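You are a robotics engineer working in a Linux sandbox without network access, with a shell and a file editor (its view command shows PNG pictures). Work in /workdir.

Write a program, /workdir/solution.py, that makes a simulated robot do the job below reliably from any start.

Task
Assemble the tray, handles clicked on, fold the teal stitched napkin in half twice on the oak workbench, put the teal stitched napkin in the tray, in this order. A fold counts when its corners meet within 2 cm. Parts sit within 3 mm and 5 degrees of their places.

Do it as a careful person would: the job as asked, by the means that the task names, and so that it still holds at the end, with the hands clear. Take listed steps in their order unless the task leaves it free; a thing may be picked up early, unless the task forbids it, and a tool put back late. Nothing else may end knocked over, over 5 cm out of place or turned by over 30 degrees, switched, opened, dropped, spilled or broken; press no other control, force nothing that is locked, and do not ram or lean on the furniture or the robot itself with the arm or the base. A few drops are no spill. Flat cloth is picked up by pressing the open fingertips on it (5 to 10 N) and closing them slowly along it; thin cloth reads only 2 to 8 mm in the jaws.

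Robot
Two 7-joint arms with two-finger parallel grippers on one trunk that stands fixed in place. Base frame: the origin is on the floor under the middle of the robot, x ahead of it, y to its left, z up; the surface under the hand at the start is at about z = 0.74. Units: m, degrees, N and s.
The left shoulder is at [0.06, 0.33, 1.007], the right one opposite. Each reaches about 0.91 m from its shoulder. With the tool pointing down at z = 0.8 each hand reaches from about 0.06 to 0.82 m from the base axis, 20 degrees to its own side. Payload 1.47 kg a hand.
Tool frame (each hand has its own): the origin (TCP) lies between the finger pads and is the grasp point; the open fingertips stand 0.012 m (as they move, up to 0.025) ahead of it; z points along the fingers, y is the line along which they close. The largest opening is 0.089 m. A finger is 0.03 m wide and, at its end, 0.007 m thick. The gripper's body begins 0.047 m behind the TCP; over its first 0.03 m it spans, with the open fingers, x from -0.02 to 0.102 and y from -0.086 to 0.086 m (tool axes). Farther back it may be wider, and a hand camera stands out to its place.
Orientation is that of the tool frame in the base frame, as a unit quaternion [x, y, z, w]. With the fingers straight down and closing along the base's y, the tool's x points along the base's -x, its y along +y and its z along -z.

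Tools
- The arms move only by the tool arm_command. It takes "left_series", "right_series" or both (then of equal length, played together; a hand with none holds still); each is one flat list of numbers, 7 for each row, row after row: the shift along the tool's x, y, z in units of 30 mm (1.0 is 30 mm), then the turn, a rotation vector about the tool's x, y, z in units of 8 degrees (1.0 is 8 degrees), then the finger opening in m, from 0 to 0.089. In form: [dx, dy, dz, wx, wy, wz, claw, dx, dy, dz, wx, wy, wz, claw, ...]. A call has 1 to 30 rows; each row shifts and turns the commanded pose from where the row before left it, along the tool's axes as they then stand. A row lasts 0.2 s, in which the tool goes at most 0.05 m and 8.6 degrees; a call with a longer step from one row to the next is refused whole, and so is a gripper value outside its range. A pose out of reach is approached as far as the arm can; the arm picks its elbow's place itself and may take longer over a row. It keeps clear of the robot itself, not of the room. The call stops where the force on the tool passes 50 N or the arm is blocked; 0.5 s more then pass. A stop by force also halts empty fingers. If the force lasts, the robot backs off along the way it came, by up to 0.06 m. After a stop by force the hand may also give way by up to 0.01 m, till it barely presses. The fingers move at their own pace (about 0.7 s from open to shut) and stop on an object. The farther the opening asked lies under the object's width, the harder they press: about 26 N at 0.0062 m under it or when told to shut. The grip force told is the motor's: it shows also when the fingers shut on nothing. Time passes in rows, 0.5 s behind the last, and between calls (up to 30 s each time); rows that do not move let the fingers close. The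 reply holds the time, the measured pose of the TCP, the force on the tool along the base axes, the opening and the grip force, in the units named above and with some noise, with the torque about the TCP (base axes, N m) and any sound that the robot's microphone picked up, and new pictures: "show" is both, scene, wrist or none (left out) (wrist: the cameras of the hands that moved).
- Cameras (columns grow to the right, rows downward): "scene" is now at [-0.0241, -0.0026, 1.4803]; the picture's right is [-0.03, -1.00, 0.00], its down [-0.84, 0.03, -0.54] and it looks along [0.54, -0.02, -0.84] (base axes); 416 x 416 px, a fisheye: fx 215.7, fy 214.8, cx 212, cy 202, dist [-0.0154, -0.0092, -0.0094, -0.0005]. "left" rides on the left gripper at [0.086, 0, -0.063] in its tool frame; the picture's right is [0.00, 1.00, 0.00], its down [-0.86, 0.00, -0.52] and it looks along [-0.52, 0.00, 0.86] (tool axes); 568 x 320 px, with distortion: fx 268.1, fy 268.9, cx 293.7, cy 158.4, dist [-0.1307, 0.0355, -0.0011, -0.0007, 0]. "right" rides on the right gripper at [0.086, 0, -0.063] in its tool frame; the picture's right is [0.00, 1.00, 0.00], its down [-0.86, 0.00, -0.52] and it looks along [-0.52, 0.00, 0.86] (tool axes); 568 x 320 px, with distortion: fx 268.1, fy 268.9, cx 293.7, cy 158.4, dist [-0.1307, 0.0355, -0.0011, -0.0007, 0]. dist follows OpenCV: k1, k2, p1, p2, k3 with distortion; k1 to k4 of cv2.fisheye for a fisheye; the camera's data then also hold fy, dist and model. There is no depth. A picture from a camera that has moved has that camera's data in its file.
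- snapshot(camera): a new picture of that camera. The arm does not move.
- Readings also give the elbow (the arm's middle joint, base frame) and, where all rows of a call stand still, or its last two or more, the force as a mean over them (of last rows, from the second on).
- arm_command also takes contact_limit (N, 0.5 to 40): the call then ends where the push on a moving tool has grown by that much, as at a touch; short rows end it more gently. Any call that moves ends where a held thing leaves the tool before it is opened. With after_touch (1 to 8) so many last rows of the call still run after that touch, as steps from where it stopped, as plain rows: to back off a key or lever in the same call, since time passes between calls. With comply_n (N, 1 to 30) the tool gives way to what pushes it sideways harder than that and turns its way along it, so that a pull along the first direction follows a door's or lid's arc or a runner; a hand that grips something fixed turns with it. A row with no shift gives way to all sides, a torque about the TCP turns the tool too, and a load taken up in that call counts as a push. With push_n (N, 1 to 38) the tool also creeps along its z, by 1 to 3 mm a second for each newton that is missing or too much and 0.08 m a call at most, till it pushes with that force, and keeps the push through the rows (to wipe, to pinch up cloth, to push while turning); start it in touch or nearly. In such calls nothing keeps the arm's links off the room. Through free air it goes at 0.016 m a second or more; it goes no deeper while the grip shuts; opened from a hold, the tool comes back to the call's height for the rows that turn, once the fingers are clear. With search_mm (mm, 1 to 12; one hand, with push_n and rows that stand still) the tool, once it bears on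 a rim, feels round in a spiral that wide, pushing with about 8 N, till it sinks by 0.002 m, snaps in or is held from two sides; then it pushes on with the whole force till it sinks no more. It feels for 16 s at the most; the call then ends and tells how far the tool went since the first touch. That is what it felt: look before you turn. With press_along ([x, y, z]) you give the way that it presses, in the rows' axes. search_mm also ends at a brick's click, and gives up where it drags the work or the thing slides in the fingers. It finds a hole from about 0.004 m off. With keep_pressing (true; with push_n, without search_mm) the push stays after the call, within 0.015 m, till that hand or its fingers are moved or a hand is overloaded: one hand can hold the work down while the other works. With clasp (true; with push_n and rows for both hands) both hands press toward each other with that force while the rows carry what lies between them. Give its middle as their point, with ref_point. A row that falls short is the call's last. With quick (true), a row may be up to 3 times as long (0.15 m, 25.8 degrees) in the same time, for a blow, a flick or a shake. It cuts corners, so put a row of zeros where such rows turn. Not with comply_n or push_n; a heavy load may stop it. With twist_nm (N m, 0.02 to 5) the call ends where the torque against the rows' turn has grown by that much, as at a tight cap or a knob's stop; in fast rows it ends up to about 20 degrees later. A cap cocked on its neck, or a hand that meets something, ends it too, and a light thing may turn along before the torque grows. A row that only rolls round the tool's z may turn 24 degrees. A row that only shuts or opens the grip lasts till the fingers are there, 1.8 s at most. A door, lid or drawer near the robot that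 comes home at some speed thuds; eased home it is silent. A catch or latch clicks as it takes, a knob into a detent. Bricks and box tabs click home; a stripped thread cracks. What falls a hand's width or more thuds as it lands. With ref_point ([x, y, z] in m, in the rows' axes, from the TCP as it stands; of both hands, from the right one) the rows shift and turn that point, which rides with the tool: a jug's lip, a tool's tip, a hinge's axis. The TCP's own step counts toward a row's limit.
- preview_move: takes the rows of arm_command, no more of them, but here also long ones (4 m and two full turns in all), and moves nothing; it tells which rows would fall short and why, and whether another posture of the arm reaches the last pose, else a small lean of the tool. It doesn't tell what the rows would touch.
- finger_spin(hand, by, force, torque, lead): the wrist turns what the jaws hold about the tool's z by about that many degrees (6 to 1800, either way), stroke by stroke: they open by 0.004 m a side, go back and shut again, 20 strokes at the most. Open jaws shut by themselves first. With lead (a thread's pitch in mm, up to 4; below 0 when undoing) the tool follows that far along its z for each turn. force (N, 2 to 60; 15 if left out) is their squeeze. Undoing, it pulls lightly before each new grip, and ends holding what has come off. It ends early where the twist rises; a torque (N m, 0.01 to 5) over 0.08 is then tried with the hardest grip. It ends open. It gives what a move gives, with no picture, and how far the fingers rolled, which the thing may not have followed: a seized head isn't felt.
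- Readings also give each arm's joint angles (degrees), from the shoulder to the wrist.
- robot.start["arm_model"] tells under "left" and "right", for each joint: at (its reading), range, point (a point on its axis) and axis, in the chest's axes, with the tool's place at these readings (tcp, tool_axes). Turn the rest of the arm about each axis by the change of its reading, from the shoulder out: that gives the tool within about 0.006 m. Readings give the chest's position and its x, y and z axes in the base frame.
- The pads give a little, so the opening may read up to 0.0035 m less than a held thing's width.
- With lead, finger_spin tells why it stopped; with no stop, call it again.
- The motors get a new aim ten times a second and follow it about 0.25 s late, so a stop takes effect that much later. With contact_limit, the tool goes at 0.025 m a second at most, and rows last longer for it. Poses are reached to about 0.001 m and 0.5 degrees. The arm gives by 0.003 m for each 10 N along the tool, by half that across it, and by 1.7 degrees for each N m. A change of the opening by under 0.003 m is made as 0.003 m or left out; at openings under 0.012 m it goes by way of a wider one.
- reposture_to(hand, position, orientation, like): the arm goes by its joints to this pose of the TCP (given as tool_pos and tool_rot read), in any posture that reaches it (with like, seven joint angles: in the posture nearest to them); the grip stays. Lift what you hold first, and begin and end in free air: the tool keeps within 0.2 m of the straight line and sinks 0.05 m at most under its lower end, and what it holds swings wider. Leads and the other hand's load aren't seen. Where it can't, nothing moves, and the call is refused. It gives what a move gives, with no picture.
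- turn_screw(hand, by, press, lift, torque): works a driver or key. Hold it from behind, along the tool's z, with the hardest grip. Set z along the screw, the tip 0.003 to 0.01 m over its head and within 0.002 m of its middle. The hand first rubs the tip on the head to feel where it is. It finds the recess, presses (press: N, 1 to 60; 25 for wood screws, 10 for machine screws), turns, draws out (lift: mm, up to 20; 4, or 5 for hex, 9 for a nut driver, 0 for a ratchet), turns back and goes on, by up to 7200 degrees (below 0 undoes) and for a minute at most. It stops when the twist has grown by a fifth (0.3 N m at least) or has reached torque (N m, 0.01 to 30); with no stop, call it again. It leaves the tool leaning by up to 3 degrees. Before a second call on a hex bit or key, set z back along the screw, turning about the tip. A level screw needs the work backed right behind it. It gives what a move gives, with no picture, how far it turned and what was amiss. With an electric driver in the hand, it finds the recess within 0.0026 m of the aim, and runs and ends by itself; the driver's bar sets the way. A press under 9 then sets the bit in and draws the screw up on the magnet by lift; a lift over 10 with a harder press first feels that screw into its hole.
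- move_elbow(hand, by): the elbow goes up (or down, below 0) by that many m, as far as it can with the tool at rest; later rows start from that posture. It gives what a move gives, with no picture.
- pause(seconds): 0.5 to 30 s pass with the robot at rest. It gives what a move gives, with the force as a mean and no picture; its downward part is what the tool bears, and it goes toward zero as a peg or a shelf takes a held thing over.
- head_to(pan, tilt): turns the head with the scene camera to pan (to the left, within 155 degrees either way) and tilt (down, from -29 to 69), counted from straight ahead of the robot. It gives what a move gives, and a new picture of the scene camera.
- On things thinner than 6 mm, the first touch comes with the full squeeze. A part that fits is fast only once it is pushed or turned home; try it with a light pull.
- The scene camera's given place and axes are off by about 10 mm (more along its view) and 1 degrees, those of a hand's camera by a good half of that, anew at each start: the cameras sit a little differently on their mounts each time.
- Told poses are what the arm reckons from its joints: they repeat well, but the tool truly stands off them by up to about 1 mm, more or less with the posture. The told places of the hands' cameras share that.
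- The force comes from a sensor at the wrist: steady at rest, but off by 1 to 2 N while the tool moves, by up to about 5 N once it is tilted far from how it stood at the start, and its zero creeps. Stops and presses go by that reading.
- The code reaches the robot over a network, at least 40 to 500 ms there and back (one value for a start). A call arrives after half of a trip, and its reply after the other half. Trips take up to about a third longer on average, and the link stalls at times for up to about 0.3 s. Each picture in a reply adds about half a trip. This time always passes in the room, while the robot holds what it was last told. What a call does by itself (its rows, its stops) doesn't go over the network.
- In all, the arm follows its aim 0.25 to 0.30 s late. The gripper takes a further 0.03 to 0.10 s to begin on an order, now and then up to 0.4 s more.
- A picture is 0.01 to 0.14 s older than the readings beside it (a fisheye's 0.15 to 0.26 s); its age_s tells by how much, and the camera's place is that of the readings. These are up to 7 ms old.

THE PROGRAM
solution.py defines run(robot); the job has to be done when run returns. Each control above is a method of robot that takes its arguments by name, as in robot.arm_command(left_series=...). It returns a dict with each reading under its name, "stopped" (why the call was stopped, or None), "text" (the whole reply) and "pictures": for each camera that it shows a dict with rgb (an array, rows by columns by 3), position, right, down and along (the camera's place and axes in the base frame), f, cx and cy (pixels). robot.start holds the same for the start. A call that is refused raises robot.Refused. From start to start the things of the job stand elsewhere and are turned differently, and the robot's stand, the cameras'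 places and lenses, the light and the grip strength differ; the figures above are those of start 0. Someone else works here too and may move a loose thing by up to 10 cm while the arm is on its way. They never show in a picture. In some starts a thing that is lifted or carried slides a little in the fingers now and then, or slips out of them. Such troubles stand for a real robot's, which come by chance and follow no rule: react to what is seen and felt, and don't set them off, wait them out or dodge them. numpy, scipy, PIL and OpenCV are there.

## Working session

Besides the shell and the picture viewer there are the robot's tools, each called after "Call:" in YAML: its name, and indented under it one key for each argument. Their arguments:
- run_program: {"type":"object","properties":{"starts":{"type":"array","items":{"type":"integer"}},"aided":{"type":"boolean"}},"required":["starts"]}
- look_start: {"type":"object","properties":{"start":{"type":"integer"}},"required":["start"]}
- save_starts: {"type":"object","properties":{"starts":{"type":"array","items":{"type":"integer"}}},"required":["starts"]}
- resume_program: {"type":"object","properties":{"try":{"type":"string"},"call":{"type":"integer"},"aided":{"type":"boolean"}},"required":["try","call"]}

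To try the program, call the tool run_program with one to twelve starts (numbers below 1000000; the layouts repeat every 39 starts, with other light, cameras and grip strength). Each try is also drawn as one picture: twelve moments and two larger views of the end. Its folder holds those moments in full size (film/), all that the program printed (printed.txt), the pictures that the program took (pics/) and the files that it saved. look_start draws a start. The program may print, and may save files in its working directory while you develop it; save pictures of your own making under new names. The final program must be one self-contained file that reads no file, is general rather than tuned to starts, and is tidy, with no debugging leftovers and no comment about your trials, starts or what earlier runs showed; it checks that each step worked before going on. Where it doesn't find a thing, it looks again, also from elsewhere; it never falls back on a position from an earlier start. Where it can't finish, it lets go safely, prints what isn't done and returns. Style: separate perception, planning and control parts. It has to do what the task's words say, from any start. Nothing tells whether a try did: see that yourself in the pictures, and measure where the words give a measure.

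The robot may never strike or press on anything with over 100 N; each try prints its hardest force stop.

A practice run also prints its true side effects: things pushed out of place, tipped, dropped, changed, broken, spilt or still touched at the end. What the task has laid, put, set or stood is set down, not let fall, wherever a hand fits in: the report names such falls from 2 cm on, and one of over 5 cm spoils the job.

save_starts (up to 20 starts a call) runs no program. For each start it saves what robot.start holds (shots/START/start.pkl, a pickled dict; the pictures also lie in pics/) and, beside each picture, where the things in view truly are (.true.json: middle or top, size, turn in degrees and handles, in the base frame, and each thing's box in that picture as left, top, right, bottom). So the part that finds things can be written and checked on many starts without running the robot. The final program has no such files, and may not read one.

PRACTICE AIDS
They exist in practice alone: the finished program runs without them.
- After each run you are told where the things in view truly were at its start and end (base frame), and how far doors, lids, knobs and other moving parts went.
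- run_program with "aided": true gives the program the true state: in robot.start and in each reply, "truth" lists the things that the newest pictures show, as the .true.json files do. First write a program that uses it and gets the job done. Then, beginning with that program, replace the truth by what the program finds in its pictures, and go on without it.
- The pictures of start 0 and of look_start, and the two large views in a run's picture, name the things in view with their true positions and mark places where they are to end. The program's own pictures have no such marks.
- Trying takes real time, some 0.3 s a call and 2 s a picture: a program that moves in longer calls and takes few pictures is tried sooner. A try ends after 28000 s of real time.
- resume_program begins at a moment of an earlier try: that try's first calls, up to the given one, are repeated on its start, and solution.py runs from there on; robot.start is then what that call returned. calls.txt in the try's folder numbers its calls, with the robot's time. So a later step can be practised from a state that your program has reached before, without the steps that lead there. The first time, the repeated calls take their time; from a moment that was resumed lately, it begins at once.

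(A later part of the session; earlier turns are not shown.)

```bash
cd /workdir; tail -40 runs/083_start1020/log.txt; tail -20 runs/083_start1020/printed.txt; tail -8 runs/083_start1020/calls.txt
```

```text
    return self.move({arm: path[-1:] for arm, path in paths.items()}, step, rest, tries - 1, **options)
           ~~~~~~~~~^^^^^^^^^^^^^^^^^^^^^^^^^^^^^^^^^^^^^^^^^^^^^^^^^^^^^^^^^^^^^^^^^^^^^^^^^^^^^^^^^^^
  File "solution.py", line 1394, in move
    raise FellShort("the arm fell short of a pose")
<run_path>.FellShort: the arm fell short of a pose

During handling of the above exception, another exception occurred:

Traceback (most recent call last):
  File "solution.py", line 2530, in run
    try: (globals().get('experiment') or _run)(Recorder(robot))
         ~~~~~~~~~~~~~~~~~~~~~~~~~~~~~~~~~~~~~^^^^^^^^^^^^^^^^^
  File "solution.py", line 2634, in experiment
    if v.get('hand'): return hand_test(place,scout,tray)
                             ~~~~~~~~~^^^^^^^^^^^^^^^^^^
  File "solution.py", line 2625, in hand_test
    scout.search_for_side(side); print('HAND lying',fp(side.pose))
    ~~~~~~~~~~~~~~~~~~~~~^^^^^^
  File "solution.py", line 1665, in search_for_side
    views = self.place.look_twice(self.arm, target, distance, slant=6)
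  File "solution.py", line 1555, in look_twice
    return [self.look_at(arm, target, distance, facing, slant, way * 0.27 * distance) for way in (-1, 1)]
            ~~~~~~~~~~~~^^^^^^^^^^^^^^^^^^^^^^^^^^^^^^^^^^^^^^^^^^^^^^^^^^^^^^^^^^^^^
  File "solution.py", line 1550, in look_at
    self.travel(arm, pose, rest=2)
    ~~~~~~~~~~~^^^^^^^^^^^^^^^^^^^
  File "solution.py", line 1532, in travel
    arm.move(*plan_route(arm.reach, arm.pose, goal, arm.outline(SAG), solids), rest=rest)
    ~~~~~~~~^^^^^^^^^^^^^^^^^^^^^^^^^^^^^^^^^^^^^^^^^^^^^^^^^^^^^^^^^^^^^^^^^^^^^^^^^^^^^
  File "solution.py", line 1471, in move
    return self.link.move({self: goals}, **options)
           ~~~~~~~~~~~~~~^^^^^^^^^^^^^^^^^^^^^^^^^^
  File "solution.py", line 1395, in move
    return self.move({arm: path[-1:] for arm, path in paths.items()}, step, rest, tries - 1, **options)
           ~~~~~~~~~^^^^^^^^^^^^^^^^^^^^^^^^^^^^^^^^^^^^^^^^^^^^^^^^^^^^^^^^^^^^^^^^^^^^^^^^^^^^^^^^^^^
  File "solution.py", line 1394, in move
    raise FellShort("the arm fell short of a pose")
<run_path>.FellShort: the arm fell short of a pose

[85 179] END
78 164.2 s arm_command
79 164.7 s snapshot
80 169.2 s arm_command
81 170.4 s arm_command
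82 172.6 s arm_command
83 174.8 s reposture_to
84 177.4 s arm_command
85 178.6 s arm_command
```

```bash
cd /workdir; wc -l src/*; diff -r dev/src_078 src; cat dev/x_n3.py
```

```text
   161 src/00_head.py
   119 src/10_kit.py
   226 src/20_camera.py
   403 src/30_find.py
    82 src/35_cloth.py
   286 src/40_plan.py
    65 src/45_cloth_plan.py
   218 src/50_control.py
   551 src/60_tray.py
   308 src/70_napkin.py
    24 src/90_run.py
  2443 total
diff -r dev/src_078/00_head.py src/00_head.py
4a5
> import contextlib
diff -r dev/src_078/40_plan.py src/40_plan.py
17c17
<         self.limits = np.array(model["range"], float)
---
>         self.limits, self.is_left = np.array(model["range"], float), hand == "left"
50c50,51
<         angles = np.radians([heading(self.to_wrist(goal)), 20.0, 0.0, 110.0, 0.0, 50.0, -self.roll(goal)])
---
>         way = -1 if self.is_left else 1
>         angles = np.radians([way * heading(self.to_wrist(goal)), 20.0, 0.0, 110.0, 0.0, 50.0, -way * self.roll(goal)])
59c60,70
<         return np.degrees(angles)
---
>         angles = np.degrees(angles)
>         if self.is_left and angles[6] < -150:
>             angles[6] += 360
>         return angles
> 
>     def wrist_turn(self, a, b):
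>         """About how far the wrist turns between two poses: as the roll does, unless the left hand leans to take a part over."""
>         sideways = max(abs(self._split(pose.R)[1] @ direction(heading(self.to_wrist(pose)))) for pose in (a, b))
>         if self.is_left and np.degrees(sideways) > 25:
>             return self.angles(b)[6] - self.angles(a)[6]
>         return self.roll(b) - self.roll(a)
62c73
<         return self.spare(pose) > 3 * MM and abs(self.roll(pose)) < 150
---
>         return self.spare(pose) > 3 * MM and (self.is_left or abs(self.roll(pose)) < 150)
73c84
<         swing = self.roll(b) - self.roll(a)
---
>         swing = self.wrist_turn(a, b)
257c268
<     held = Pose(Z * 0.06, turn(X, -0.55 * angle_between(-grasp.tool.R[:, 2], Z)))
---
>     held = Pose(Z * 0.06, turn(X, -50))
diff -r dev/src_078/50_control.py src/50_control.py
36a37,38
>             if "out of reach" in reply["text"]:
>                 break
187,188d188
<             if arm.load:
<                 raise
190c190
<             arm.move(*plan_route(arm.reach, arm.pose, goal, arm.outline(), solids), rest=rest)
---
>             arm.move(*plan_route(arm.reach, arm.pose, goal, arm.outline(SAG), solids), rest=rest)
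193,198c193,196
<         """Rise into free air and bring the elbow back up."""
<         high = Pose(at_level(arm.pose.p, max(arm.pose.p[2], BENCH_LEVEL + 0.2)), arm.pose.R)
<         try:
<             arm.move(high)
<         except FellShort:
<             pass
---
>         """Rise into free air, away from the trunk, and bring the elbow back up."""
>         high = Pose(at_level(arm.pose.p, max(arm.pose.p[2], BENCH_LEVEL + (0.27 if arm.load else 0.2))), arm.pose.R)
>         with contextlib.suppress(FellShort):
>             arm.move(high, high.shifted(X * max(0.38 - high.p[0], 0.0)))
diff -r dev/src_078/60_tray.py src/60_tray.py
389c389,391
<         self.put_aside(self.helper, turn(Z, held.yaw))
---
>         self.place.park(self.arm)
>         self.helper.move(self.helper.pose.shifted([0.1, 0.05, 0.1]))  # close to the trunk the arm has no room to turn
>         self.put_aside(self.helper, turn(Z, 0 if second.tool.R[0, 0] > 0 else 180))
421a424,425
>         with contextlib.suppress(Mishap):
>             self.helper.reposture(ready.shifted([0.04, 0.0, 0.07]))
diff -r dev/src_078/70_napkin.py src/70_napkin.py
13c13
<     END_PINCHES = [(0.052, 0.034, 5.5 * MM), (0.04, 0.03, 11 * MM), (0.06, 0.038, 9 * MM)]
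---
>     END_PINCHES = [(0.052, 0.034, 5.5 * MM), (0.04, 0.03, 16 * MM), (0.06, 0.038, 9 * MM)]
65c65
<         elif outline.covers([self.side / 2, self.side], 0.025):
---
>         elif outline.covers([self.side / 2, self.side], [0.025, 0.04]):
119c119
<         return cloth_share(view, end(np.mgrid[-0.045:-0.015:7j, 0.0:0.05:11j, 0:0:1j].reshape(3, -1).T)) > 0.15
---
>         return cloth_share(view, end(np.mgrid[-0.045:-0.015:7j, 0.0:0.05:11j, 0:0:1j].reshape(3, -1).T)) > 0.35
157c157,158
<         half = self.half = max(self.half, shown)  # an end that was let go again may lie in waves
---
>         self.half = max(self.half, shown)
>         half = (self.half + shown) / 2  # an end that was let go again may lie in waves, on either side of the pinch
165a167,169
>         if self.is_propped(arm):
>             self.unpinch(drift=-0.5)
>             raise Mishap("the fingers got no hold of the napkin's lower layer")
247a252,254
>     def is_propped(self, arm):
>         return self.PROPPED[0] < arm.width < self.PROPPED[1]
> 
252c259
<         while count < 3 and self.PROPPED[0] < arm.width < self.PROPPED[1]:
---
>         while count < 3 and self.is_propped(arm):
WAY=[1]
def hand_test(place,scout,tray):
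    kit=place.kit; side=kit.sides[3]; arm,helper=place.right,place.left
    import copy
    for yaw,flip in ():
        part=Part('notched side',Pose(kit.pose([-0.2,-0.2,0.003]),turn(Z,yaw)@turn(X,flip)))
        plan=plan_loose_grasp(arm.reach,part,place.solids())
        if not plan or not plan[1]: print('HAND',yaw,flip,'no plan'); continue
        grasp=plan[0]; held,second=plan_handover(part,grasp)
        needs=[(arm.reach,held@grasp.tool),(helper.reach,held@second.tool)]
        part.pose=held.shifted(plan_spot(scout.bench,kit,part,needs))
        try:
            place.travel(arm,part.pose@grasp.tool)
            tool=part.pose@second.tool; ready=tool.shifted(-0.06*tool.R[:,2]); helper.opening=second.opening
            helper.reposture(ready.shifted([0,0.06,0.12])); place.travel(helper,ready.shifted([0,0.04,0])); helper.move(ready,rest=2); helper.move(tool)
            print('HAND',yaw,flip,mm(tool.p),'roll',round(helper.reach.roll(tool)),'J',np.round(helper.read('joint angles')).tolist(),'nom',np.round(helper.reach.angles(tool)).tolist())
            arm.move(arm.pose.shifted(-0.05*arm.pose.R[:,2]),arm.pose.shifted([0.0,-0.16,0.08]))
            up=Pose(at_level(part.pose.p,0.775),turn(Z,held.yaw))@second.tool
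            helper.move(up,rest=2); print('HAND up',np.round(helper.read('joint angles')).tolist())
        except Mishap as m: print('HAND mishap',m,np.round(helper.read('joint angles')).tolist())
        try:
            helper.move(helper.pose.raised(0.055))
        except Mishap: pass
        place.park(helper); print('HAND parked',np.round(helper.read('joint angles')).tolist())
    scout.find_handles()
    for side in kit.sides[2:]:
        scout.locate(side); plan=plan_fitting(arm.reach,side,side.pose.upright(),place.solids(side)); tray.take(arm,side,plan[0])
        tray.put_aside(arm,turn(Z,20)@turn(X,90 if side is kit.sides[2] else -90) if False else side.pose.upright().R,RIGHT_BENCH)
        scout.locate(side)
        if side is kit.sides[3]: break
        t=side.pose@Pose([0,-0.025*WAY[0],0.05],tool_axes(0)); arm.grip(0.0)
        t=Pose(t.p,tool_axes(min((side.pose.yaw,side.pose.yaw+180),key=lambda f:abs(wrap(f)))))
        place.travel(arm,t.raised(0.04)); arm.move(t,t.shifted(0.05*WAY[0]*side.pose.R[:,1]),step=0.01); arm.move(arm.pose.raised(0.06))
        scout.search_for_side(side); print('HAND lying',fp(side.pose))
        tray.stand_up(side); scout.locate(side); print('HAND stood',fp(side.pose))
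        break
def experiment(robot):
    v=variant()
    place=Workplace(robot); scout=Scout(place); tray,N=TrayBuilder(place,scout),NapkinFolder(place,scout)
    for arm in (place.left,place.right): arm.reposture(place.parking(arm))
    tray.retry(scout.find_kit); tray.retry(scout.calibrate_left)
    WAY[0]=v.get('hand')
    if v.get('hand'): return hand_test(place,scout,tray)
    lb=NapkinFolder.is_left_behind; un=NapkinFolder.unpinch; st={'n':0}
    def un2(s,*a,**k): st['n']+=1; return un(s,*a,**k)
    NapkinFolder.unpinch=un2
    if v.get('lift'): NapkinFolder.is_left_behind=lambda s,view,end: lb(s,view,end) or st['n']==0
    if v.get('prop'):
        ip=NapkinFolder.is_propped
        NapkinFolder.is_propped=lambda s,arm: ip(s,arm) or (st['n']==0 and sys._getframe(1).f_code.co_name=='fold_second')
    try: N.fold(); N.put_in_tray(); print('Done')
    except Failed as e: print('Stopped',e)
```

```bash
cd /workdir; grep -n "" runs/083_start1020/log.txt | sed -n 1,200p | cut -c1-260 | tail -90 | head -60; cat src/50_control.py
```

```text
36:[41 94]   . arm_c  r[339.4,-318.9,832.6] F[-0.3,-0.2,-0.3] w25.8 J[10,-25,-9,165,-5,39,6] 
37:[42 96]   . arm_c  r[301.1,-375.3,896.4] F[0.7,-0.1,-0.2] w88.9 J[-4,-70,-15,181,-13,50,-5] 
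38:[44 99]   . arm_c  r[300.3,-261.7,894.6] F[0.4,-0.2,-0.1] w88.9 J[29,-66,-12,180,-25,50,36] 
39:[45 99] < fit_standing_side share 0.91 [340.2, -319.3, 740.8] yaw 0.1 tilt 0.0 err [-0.8, -0.3, 0.8] true yaw 0.0 tilt 0 (0.9s)
40:[46 103]   . arm_c  r[300.4,-261.8,894.6] F[0.6,-0.3,0.0] w0.0 J[29,-66,-12,180,-25,50,36] 
41:[47 104]   . arm_c  r[341.1,-295.3,830.4] F[0.4,0.4,-0.2] w0.0 J[33,-26,-30,164,-19,41,21] 
42:[48 108]   . arm_c  r[339.5,-343.7,791.0] F[-0.2,-0.1,-0.5] w0.0 J[28,-18,-36,167,-22,30,13] 
43:[49 109]   . arm_c  r[339.2,-343.5,851.2] F[-0.4,0.3,-0.4] w0.0 J[27,-32,-33,163,-24,47,15] 
44:[50 111]   . arm_c  r[265.9,-419.7,1000.2] F[0.7,0.2,-0.1] w88.9 J[3,-97,-29,170,-28,75,-5] 
45:[52 115]   . arm_c  r[258.7,-224.6,1000.6] F[0.9,0.0,0.1] w88.9 J[24,-88,17,172,4,68,27] 
46:[54 118]   . arm_c  r[392.3,-318.5,1007.5] F[0.3,0.1,-0.4] w88.9 J[12,-31,-8,140,-5,69,4] 
47:[55 118] < find_side score 0.43 [196.2, -79.6, 742.9] yaw 90.3 tilt 53.6 err [-127.8, 259.5, 12.3] true yaw 0.0 tilt 90 (0.5s)
48:[56 123]   . arm_c  r[238.6,-175.3,925.0] F[0.9,-0.2,-0.6] w88.9 J[72,-116,-51,181,-58,84,12] 
49:[58 125]   . arm_c  r[238.7,-175.4,925.0] F[0.8,-0.1,-0.6] w88.9 J[72,-116,-51,181,-58,84,12] 
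50:[58 125] ODD {'right hand out of reach, approached as far as the arm can': 'row 1 (row 1: joint 2, 4 at its end (1 is at the shoulder); short by 0.038 m and 0.0 degrees)'} {}
51:[59 126]   . arm_c  r[233.7,-172.1,926.4] F[0.6,0.0,-0.7] w88.9 J[74,-116,-50,181,-57,85,14] 
52:[59 126] ODD {'right hand out of reach, approached as far as the arm can': 'row 1 (row 1: joint 2, 4 at its end (1 is at the shoulder); short by 0.031 m and 0.0 degrees)'} {}
53:[60 128]   . arm_c  r[380.1,-171.2,940.1] F[0.7,0.2,-0.6] w88.9 J[88,-88,-66,157,-71,67,9] 
54:[61 131]   . repos {'hand': 'right', 'position': [0.4185980565204117, -0.15208436797276498, 0.94]} r[419.3,-151.7,939.3] F[0.3,0.0,-0.3] w88.9 J[26,-11,0,134,0,58,0] 
55:[62 135]   . arm_c  r[110.5,-102.6,922.8] F[0.8,-0.1,-0.6] w88.9 J[132,-105,-33,181,-62,94,69] 
56:[64 138]   . arm_c  r[220.4,-63.9,935.8] F[0.3,-0.4,0.0] w88.9 J[143,-84,-57,146,-61,101,54] 
57:[65 138] < find_side score 0.48 [441.4, -215.1, 779.8] yaw 96.7 tilt 129.3 err [-130.8, 50.7, -0.5] true yaw 0.0 tilt 0 (0.5s)
58:[66 143]   . arm_c  r[528.5,-337.5,1001.5] F[0.8,0.2,-0.4] w88.9 J[97,-98,-57,136,-92,95,38] 
59:[68 146]   . arm_c  r[491.1,-145.1,1000.6] F[0.7,0.4,-0.5] w88.9 J[122,-84,-59,136,-92,96,67] 
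60:[70 149]   . arm_c  r[638.6,-215.6,1006.3] F[-0.2,0.0,-0.5] w88.9 J[144,-75,-69,79,-80,110,36] 
61:[71 149] < find_side score 0.31 [254.2, 170.1, 773.3] yaw 97.2 tilt 122.1 err [-104.2, 505.9, 19.1] true yaw 0.0 tilt 90 (0.5s)
62:[72 152]   . arm_c  r[638.6,-215.7,1006.3] F[-0.1,0.0,-0.5] w88.9 J[144,-75,-69,80,-80,110,36] 
63:[73 155]   . repos {'hand': 'right', 'position': [0.6386000000000001, -0.2157, 1.0063]} r[639.2,-215.9,1005.6] F[0.1,-0.2,-0.5] w88.9 J[11,23,0,80,0,77,0] 
64:[74 158]   . arm_c  r[567.6,-149.1,1001.2] F[0.6,0.1,-0.5] w88.9 J[13,-6,5,130,14,26,-23] 
65:[76 161]   . arm_c  r[470.5,19.7,1000.2] F[0.9,0.1,-0.8] w88.9 J[17,-6,24,130,-8,26,18] 
66:[78 164]   . arm_c  r[633.7,-0.0,1007.8] F[-0.1,-0.2,-0.4] w88.9 J[20,40,18,56,-12,83,5] 
67:[79 164] < find_side score 0.38 [241.2, 240.2, 760.7] yaw 96.2 tilt 108.8 err [-119.6, 576.6, 10.9] true yaw 0.0 tilt 90 (0.5s)
68:[80 169]   . arm_c  r[195.8,-330.6,1000.9] F[0.5,0.2,-0.3] w88.9 J[5,-111,-5,170,-4,96,-7] 
69:[80 169] ODD {'right hand out of reach, approached as far as the arm can': "row 13 (row 13: the arm would meet the robot's body; short by 0.022 m and 1.0 degrees)"} {}
70:[81 170]   . arm_c  r[195.7,-330.9,1001.3] F[0.4,0.2,-0.1] w88.9 J[5,-111,-5,170,-4,96,-7] 
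71:[81 170] ODD {'right hand out of reach, approached as far as the arm can': "row 1 (row 1: the arm would meet the robot's body; short by 0.038 m and 2.0 degrees)"} {}
72:[82 173]   . arm_c  r[380.2,-331.0,1000.5] F[0.7,0.3,-0.3] w88.9 J[10,-53,-11,160,-8,48,-7] 
73:[83 175]   . repos {'hand': 'right', 'position': [0.46032995032510854, -0.33125652165622355, 1.0013]} r[460.2,-331.0,1001.7] F[-0.2,0.0,0.1] w88.9 J[0,-15,0,126,0,68,0] 
74:[84 177]   . arm_c  r[156.3,-407.1,1000.3] F[0.7,0.0,-0.6] w88.9 J[-18,-110,-23,166,-13,101,-26] 
75:[84 177] ODD {'right hand out of reach, approached as far as the arm can': "row 8 (row 8: the arm would meet the robot's body; short by 0.039 m and 3.0 degrees)"} {}
76:[85 179]   . arm_c  r[156.2,-407.3,1000.7] F[0.6,0.2,-0.5] w88.9 J[-18,-109,-23,166,-13,101,-26] 
77:[85 179] ODD {'right hand out of reach, approached as far as the arm can': "row 1 (row 1: the arm would meet the robot's body; short by 0.042 m and 3.0 degrees)"} {}
78:[85 179] CRASH Traceback (most recent call last):
79:  File "solution.py", line 1529, in travel
80:    arm.move(*plan_route(arm.reach, arm.pose, goal, arm.outline(SAG), solids), rest=rest)
81:    ~~~~~~~~^^^^^^^^^^^^^^^^^^^^^^^^^^^^^^^^^^^^^^^^^^^^^^^^^^^^^^^^^^^^^^^^^^^^^^^^^^^^^
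82:  File "solution.py", line 1471, in move
83:    return self.link.move({self: goals}, **options)
84:           ~~~~~~~~~~~~~~^^^^^^^^^^^^^^^^^^^^^^^^^^
85:  File "solution.py", line 1395, in move
86:    return self.move({arm: path[-1:] for arm, path in paths.items()}, step, rest, tries - 1, **options)
87:           ~~~~~~~~~^^^^^^^^^^^^^^^^^^^^^^^^^^^^^^^^^^^^^^^^^^^^^^^^^^^^^^^^^^^^^^^^^^^^^^^^^^^^^^^^^^^
88:  File "solution.py", line 1394, in move
89:    raise FellShort("the arm fell short of a pose")
90:<run_path>.FellShort: the arm fell short of a pose
91:
92:During handling of the above exception, another exception occurred:
93:
94:Traceback (most recent call last):
95:  File "solution.py", line 2530, in run


# ======================================================================================
# Control
# ======================================================================================
SAG = 0.02  # how far a held part may slide down in the fingers unnoticed


class Link:
    """The robot's controls, and what it last told."""

    def __init__(self, robot):
        self.robot, self.readings, self.arms, self.heard = robot, dict(robot.start), [], ""

    def call(self, control, **arguments):
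        try:
            reply = getattr(self.robot, control)(**arguments)
        except self.robot.Refused as refusal:
            raise Mishap(f"{control} was refused: {refusal}") from None
        self.readings.update(reply)
        self.heard = reply.get("heard", "")
        for arm in self.arms:
            arm.follow_load(reply["stopped"] or "")
        return reply

    def play(self, rows_of, **options):
        """Run each hand's rows, all together. Tells whether they ended at a touch."""
        count = len(next(iter(rows_of.values())))
        for first in range(0, count, 30):
            series = {f"{arm.hand}_series": np.ravel(rows[first:first + 30]).tolist() for arm, rows in rows_of.items()}
            reply = self.call("arm_command", **series, **options)
            stopped = reply["stopped"] or ""
            if "as much as was asked" in stopped:
                return True
            if stopped:
                raise Mishap(stopped)
            if "out of reach" in reply["text"]:
                break
        return False

    def move(self, goals_of, step=0.045, rest=0, tries=1, **options):
        """Take each hand through its goals, in step with the other; tells whether that ended at a touch."""
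        paths = {arm: [arm.pose] for arm in goals_of}
        for goals in zip(*goals_of.values()):
            count = max(len(arm.reach.between(paths[arm][-1], goal, step)) for arm, goal in zip(paths, goals))
            for arm, goal in zip(paths, goals):
                paths[arm] += arm.reach.between(paths[arm][-1], goal, step, count)
        touched = self.play({arm: arm.rows(path) + arm.still(rest) for arm, path in paths.items()}, **options)
        if touched or "push_n" in options or all(arm.is_at(path[-1]) for arm, path in paths.items()):
            return touched
        if not tries:
            raise FellShort("the arm fell short of a pose")
        return self.move({arm: path[-1:] for arm, path in paths.items()}, step, rest, tries - 1, **options)


class FellShort(Mishap):
    pass


class Arm:
    """One arm with its gripper and its camera."""

    def __init__(self, link, hand):
        self.link, self.hand = link, hand
        self.reach, self.lens = Reach(link.readings, hand), Lens()
        self.opening = min(WIDE_OPEN, self.width)
        self.load = self.grasp = None
        link.arms.append(self)

    def read(self, name):
        return self.link.readings[f"{self.hand}_{name}"]

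    @property
    def pose(self):
        return Pose(self.read("tool_pos"), Rotation.from_quat(self.read("tool_rot")).as_matrix())

    @property
    def force(self):
        return np.array(self.read("force"))

    @property
    def width(self):
        return self.read("grip_width")

    @property
    def is_wound_up(self):
        return abs(self.read("joint angles")[2]) > 60

    def is_at(self, goal):
        return length(goal.p - self.pose.p) < 0.012 and length(rotation_vector(goal.R @ self.pose.R.T)) < 0.06

    def boxes(self):
        return finger_boxes(self.pose, self.width) + body_boxes(self.pose)

    def outline(self, sag=0.0):
        """Points on the gripper and on the part that it holds, were that to slide down by `sag`, in the tool frame."""
        points = gripper_outline(round(max(self.opening, self.width), 3))
        if not self.load:
            return points
        held = self.grasp.tool.inv()(self.load.outline)
        return np.r_[points, held, held - sag * self.pose.R[2]]

    def take_load(self, part, grasp):
        self.load, self.grasp, part.held = part, grasp, True

    def give_up_load(self):
        part, self.load = self.load, None
        part.held = any(arm.load is part for arm in self.link.arms)

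    def follow_load(self, stopped):
        """Keep the held part's pose up to date, and notice when it is gone."""
        if self.load:
            part = self.load
            part.pose = self.pose @ self.grasp.tool.inv()
            if "left the tool" in stopped or self.width < self.grasp.width / 2:
                self.give_up_load()
                if not part.held:
                    part.pose = part.pose.raised(BENCH_LEVEL + 0.015 - part.middle[2])
                raise Mishap(f"a {part.kind} slipped out of the fingers")

    def rows(self, path):
        changes = [a.inv() @ b for a, b in zip(path, path[1:])]
        return [[*(change.p / 0.03), *(np.degrees(rotation_vector(change.R)) / 8.0), self.opening] for change in changes]

    def still(self, count):
        return [[0.0] * 6 + [self.opening]] * count

    def move(self, *goals, **options):
        return self.link.move({self: goals}, **options)

    def line_up(self, goal):
        """Go to the goal and take out what is left of the error across the bench."""
        for _ in range(3):
            self.move(goal, step=0.012, rest=2)
            if np.abs(goal.p - self.pose.p)[:2].max() < 0.55 * MM:
                break

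    def feel_towards(self, goal, force, step=3 * MM):
        """Go slowly towards the goal; tells whether the tool touched something on the way."""
        return self.move(goal, step=step, contact_limit=force)

    def press_down(self, force, *goals, rest=4, step=0.5 * MM):
        """Push straight down with the force, while sliding through the goals if there are any."""
        self.move(*goals, step=step, rest=rest, push_n=force, press_along=(self.pose.R.T @ -Z).tolist())

    def grip(self, opening):
        self.opening = float(np.clip(opening, 0.0, WIDE_OPEN))
        self.link.play({self: self.still(1)})

    def reposture(self, goal):
        """Go to the pose with the elbow up and the wrist in the middle of its range."""
        like = np.clip(self.reach.angles(goal), *self.reach.limits.T)
        self.link.call("reposture_to", hand=self.hand, position=goal.p.tolist(),
                       orientation=Rotation.from_matrix(goal.R).as_quat().tolist(), like=like.tolist())

    def look(self):
        picture = self.link.call("snapshot", camera=self.hand)["pictures"][self.hand]
        return View(picture, self.lens, self.width)


class Workplace:
    """Both arms and the head at the bench, with what is known to stand on it."""

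    def __init__(self, robot):
        self.link = Link(robot)
        self.left, self.right = Arm(self.link, "left"), Arm(self.link, "right")
        self.head_lens, self.kit = Lens(), None

    def other(self, arm):
        return self.right if arm is self.left else self.left

    def solids(self, without=None):
        return self.kit.solids(without) if self.kit else []

    def parking(self, arm):
        return Pose([0.48, 0.52 * np.sign(arm.reach.shoulder[1]), BENCH_LEVEL + 0.24], tool_axes(0))

    def park(self, arm):
        self.travel(arm, self.parking(arm))

    def travel(self, arm, goal, rest=0):
        """Go to the goal clear of everything."""
        solids = self.solids(arm.load) + self.other(arm).boxes()
        if not arm.load and arm.is_wound_up:
            self.unwind(arm)
        try:
            arm.move(*plan_route(arm.reach, arm.pose, goal, arm.outline(SAG), solids), rest=rest)
        except FellShort:
            self.unwind(arm)
            arm.move(*plan_route(arm.reach, arm.pose, goal, arm.outline(SAG), solids), rest=rest)

    def unwind(self, arm):
        """Rise into free air, away from the trunk, and bring the elbow back up."""
        high = Pose(at_level(arm.pose.p, max(arm.pose.p[2], BENCH_LEVEL + (0.27 if arm.load else 0.2))), arm.pose.R)
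        with contextlib.suppress(FellShort):
            arm.move(high, high.shifted(X * max(0.38 - high.p[0], 0.0)))
        outward = at_level(arm.pose.p - arm.reach.shoulder, 0.0)
        above = arm.reach.shoulder + unit(outward) * np.clip(length(outward), 0.4, 0.6)
        try:
            arm.reposture(Pose(at_level(above, high.p[2]), tool_axes(heading(outward))))
        except Mishap:
            arm.reposture(self.parking(arm))

    def look_at(self, arm, target, distance, facing=None, slant=0.0, aside=0.0):
        facing = heading(target - arm.reach.shoulder) if facing is None else facing
        arm.opening = arm.opening if arm.load else WIDE_OPEN
        pose = plan_view(arm.reach, arm.outline(SAG), self.solids(arm.load), target, distance, facing, slant, aside)
        self.travel(arm, pose, rest=2)
        return arm.look()

    def look_twice(self, arm, target, distance, facing=None, slant=0.0):
        """Two views of the target, from its left and its right."""
        return [self.look_at(arm, target, distance, facing, slant, way * 0.27 * distance) for way in (-1, 1)]

    def overview(self, pan=0.0, tilt=55.0):
        self.link.call("head_to", pan=pan, tilt=tilt)
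        self.link.call("pause", seconds=0.5)
        return View(self.link.call("snapshot", camera="scene")["pictures"]["scene"], self.head_lens)
```

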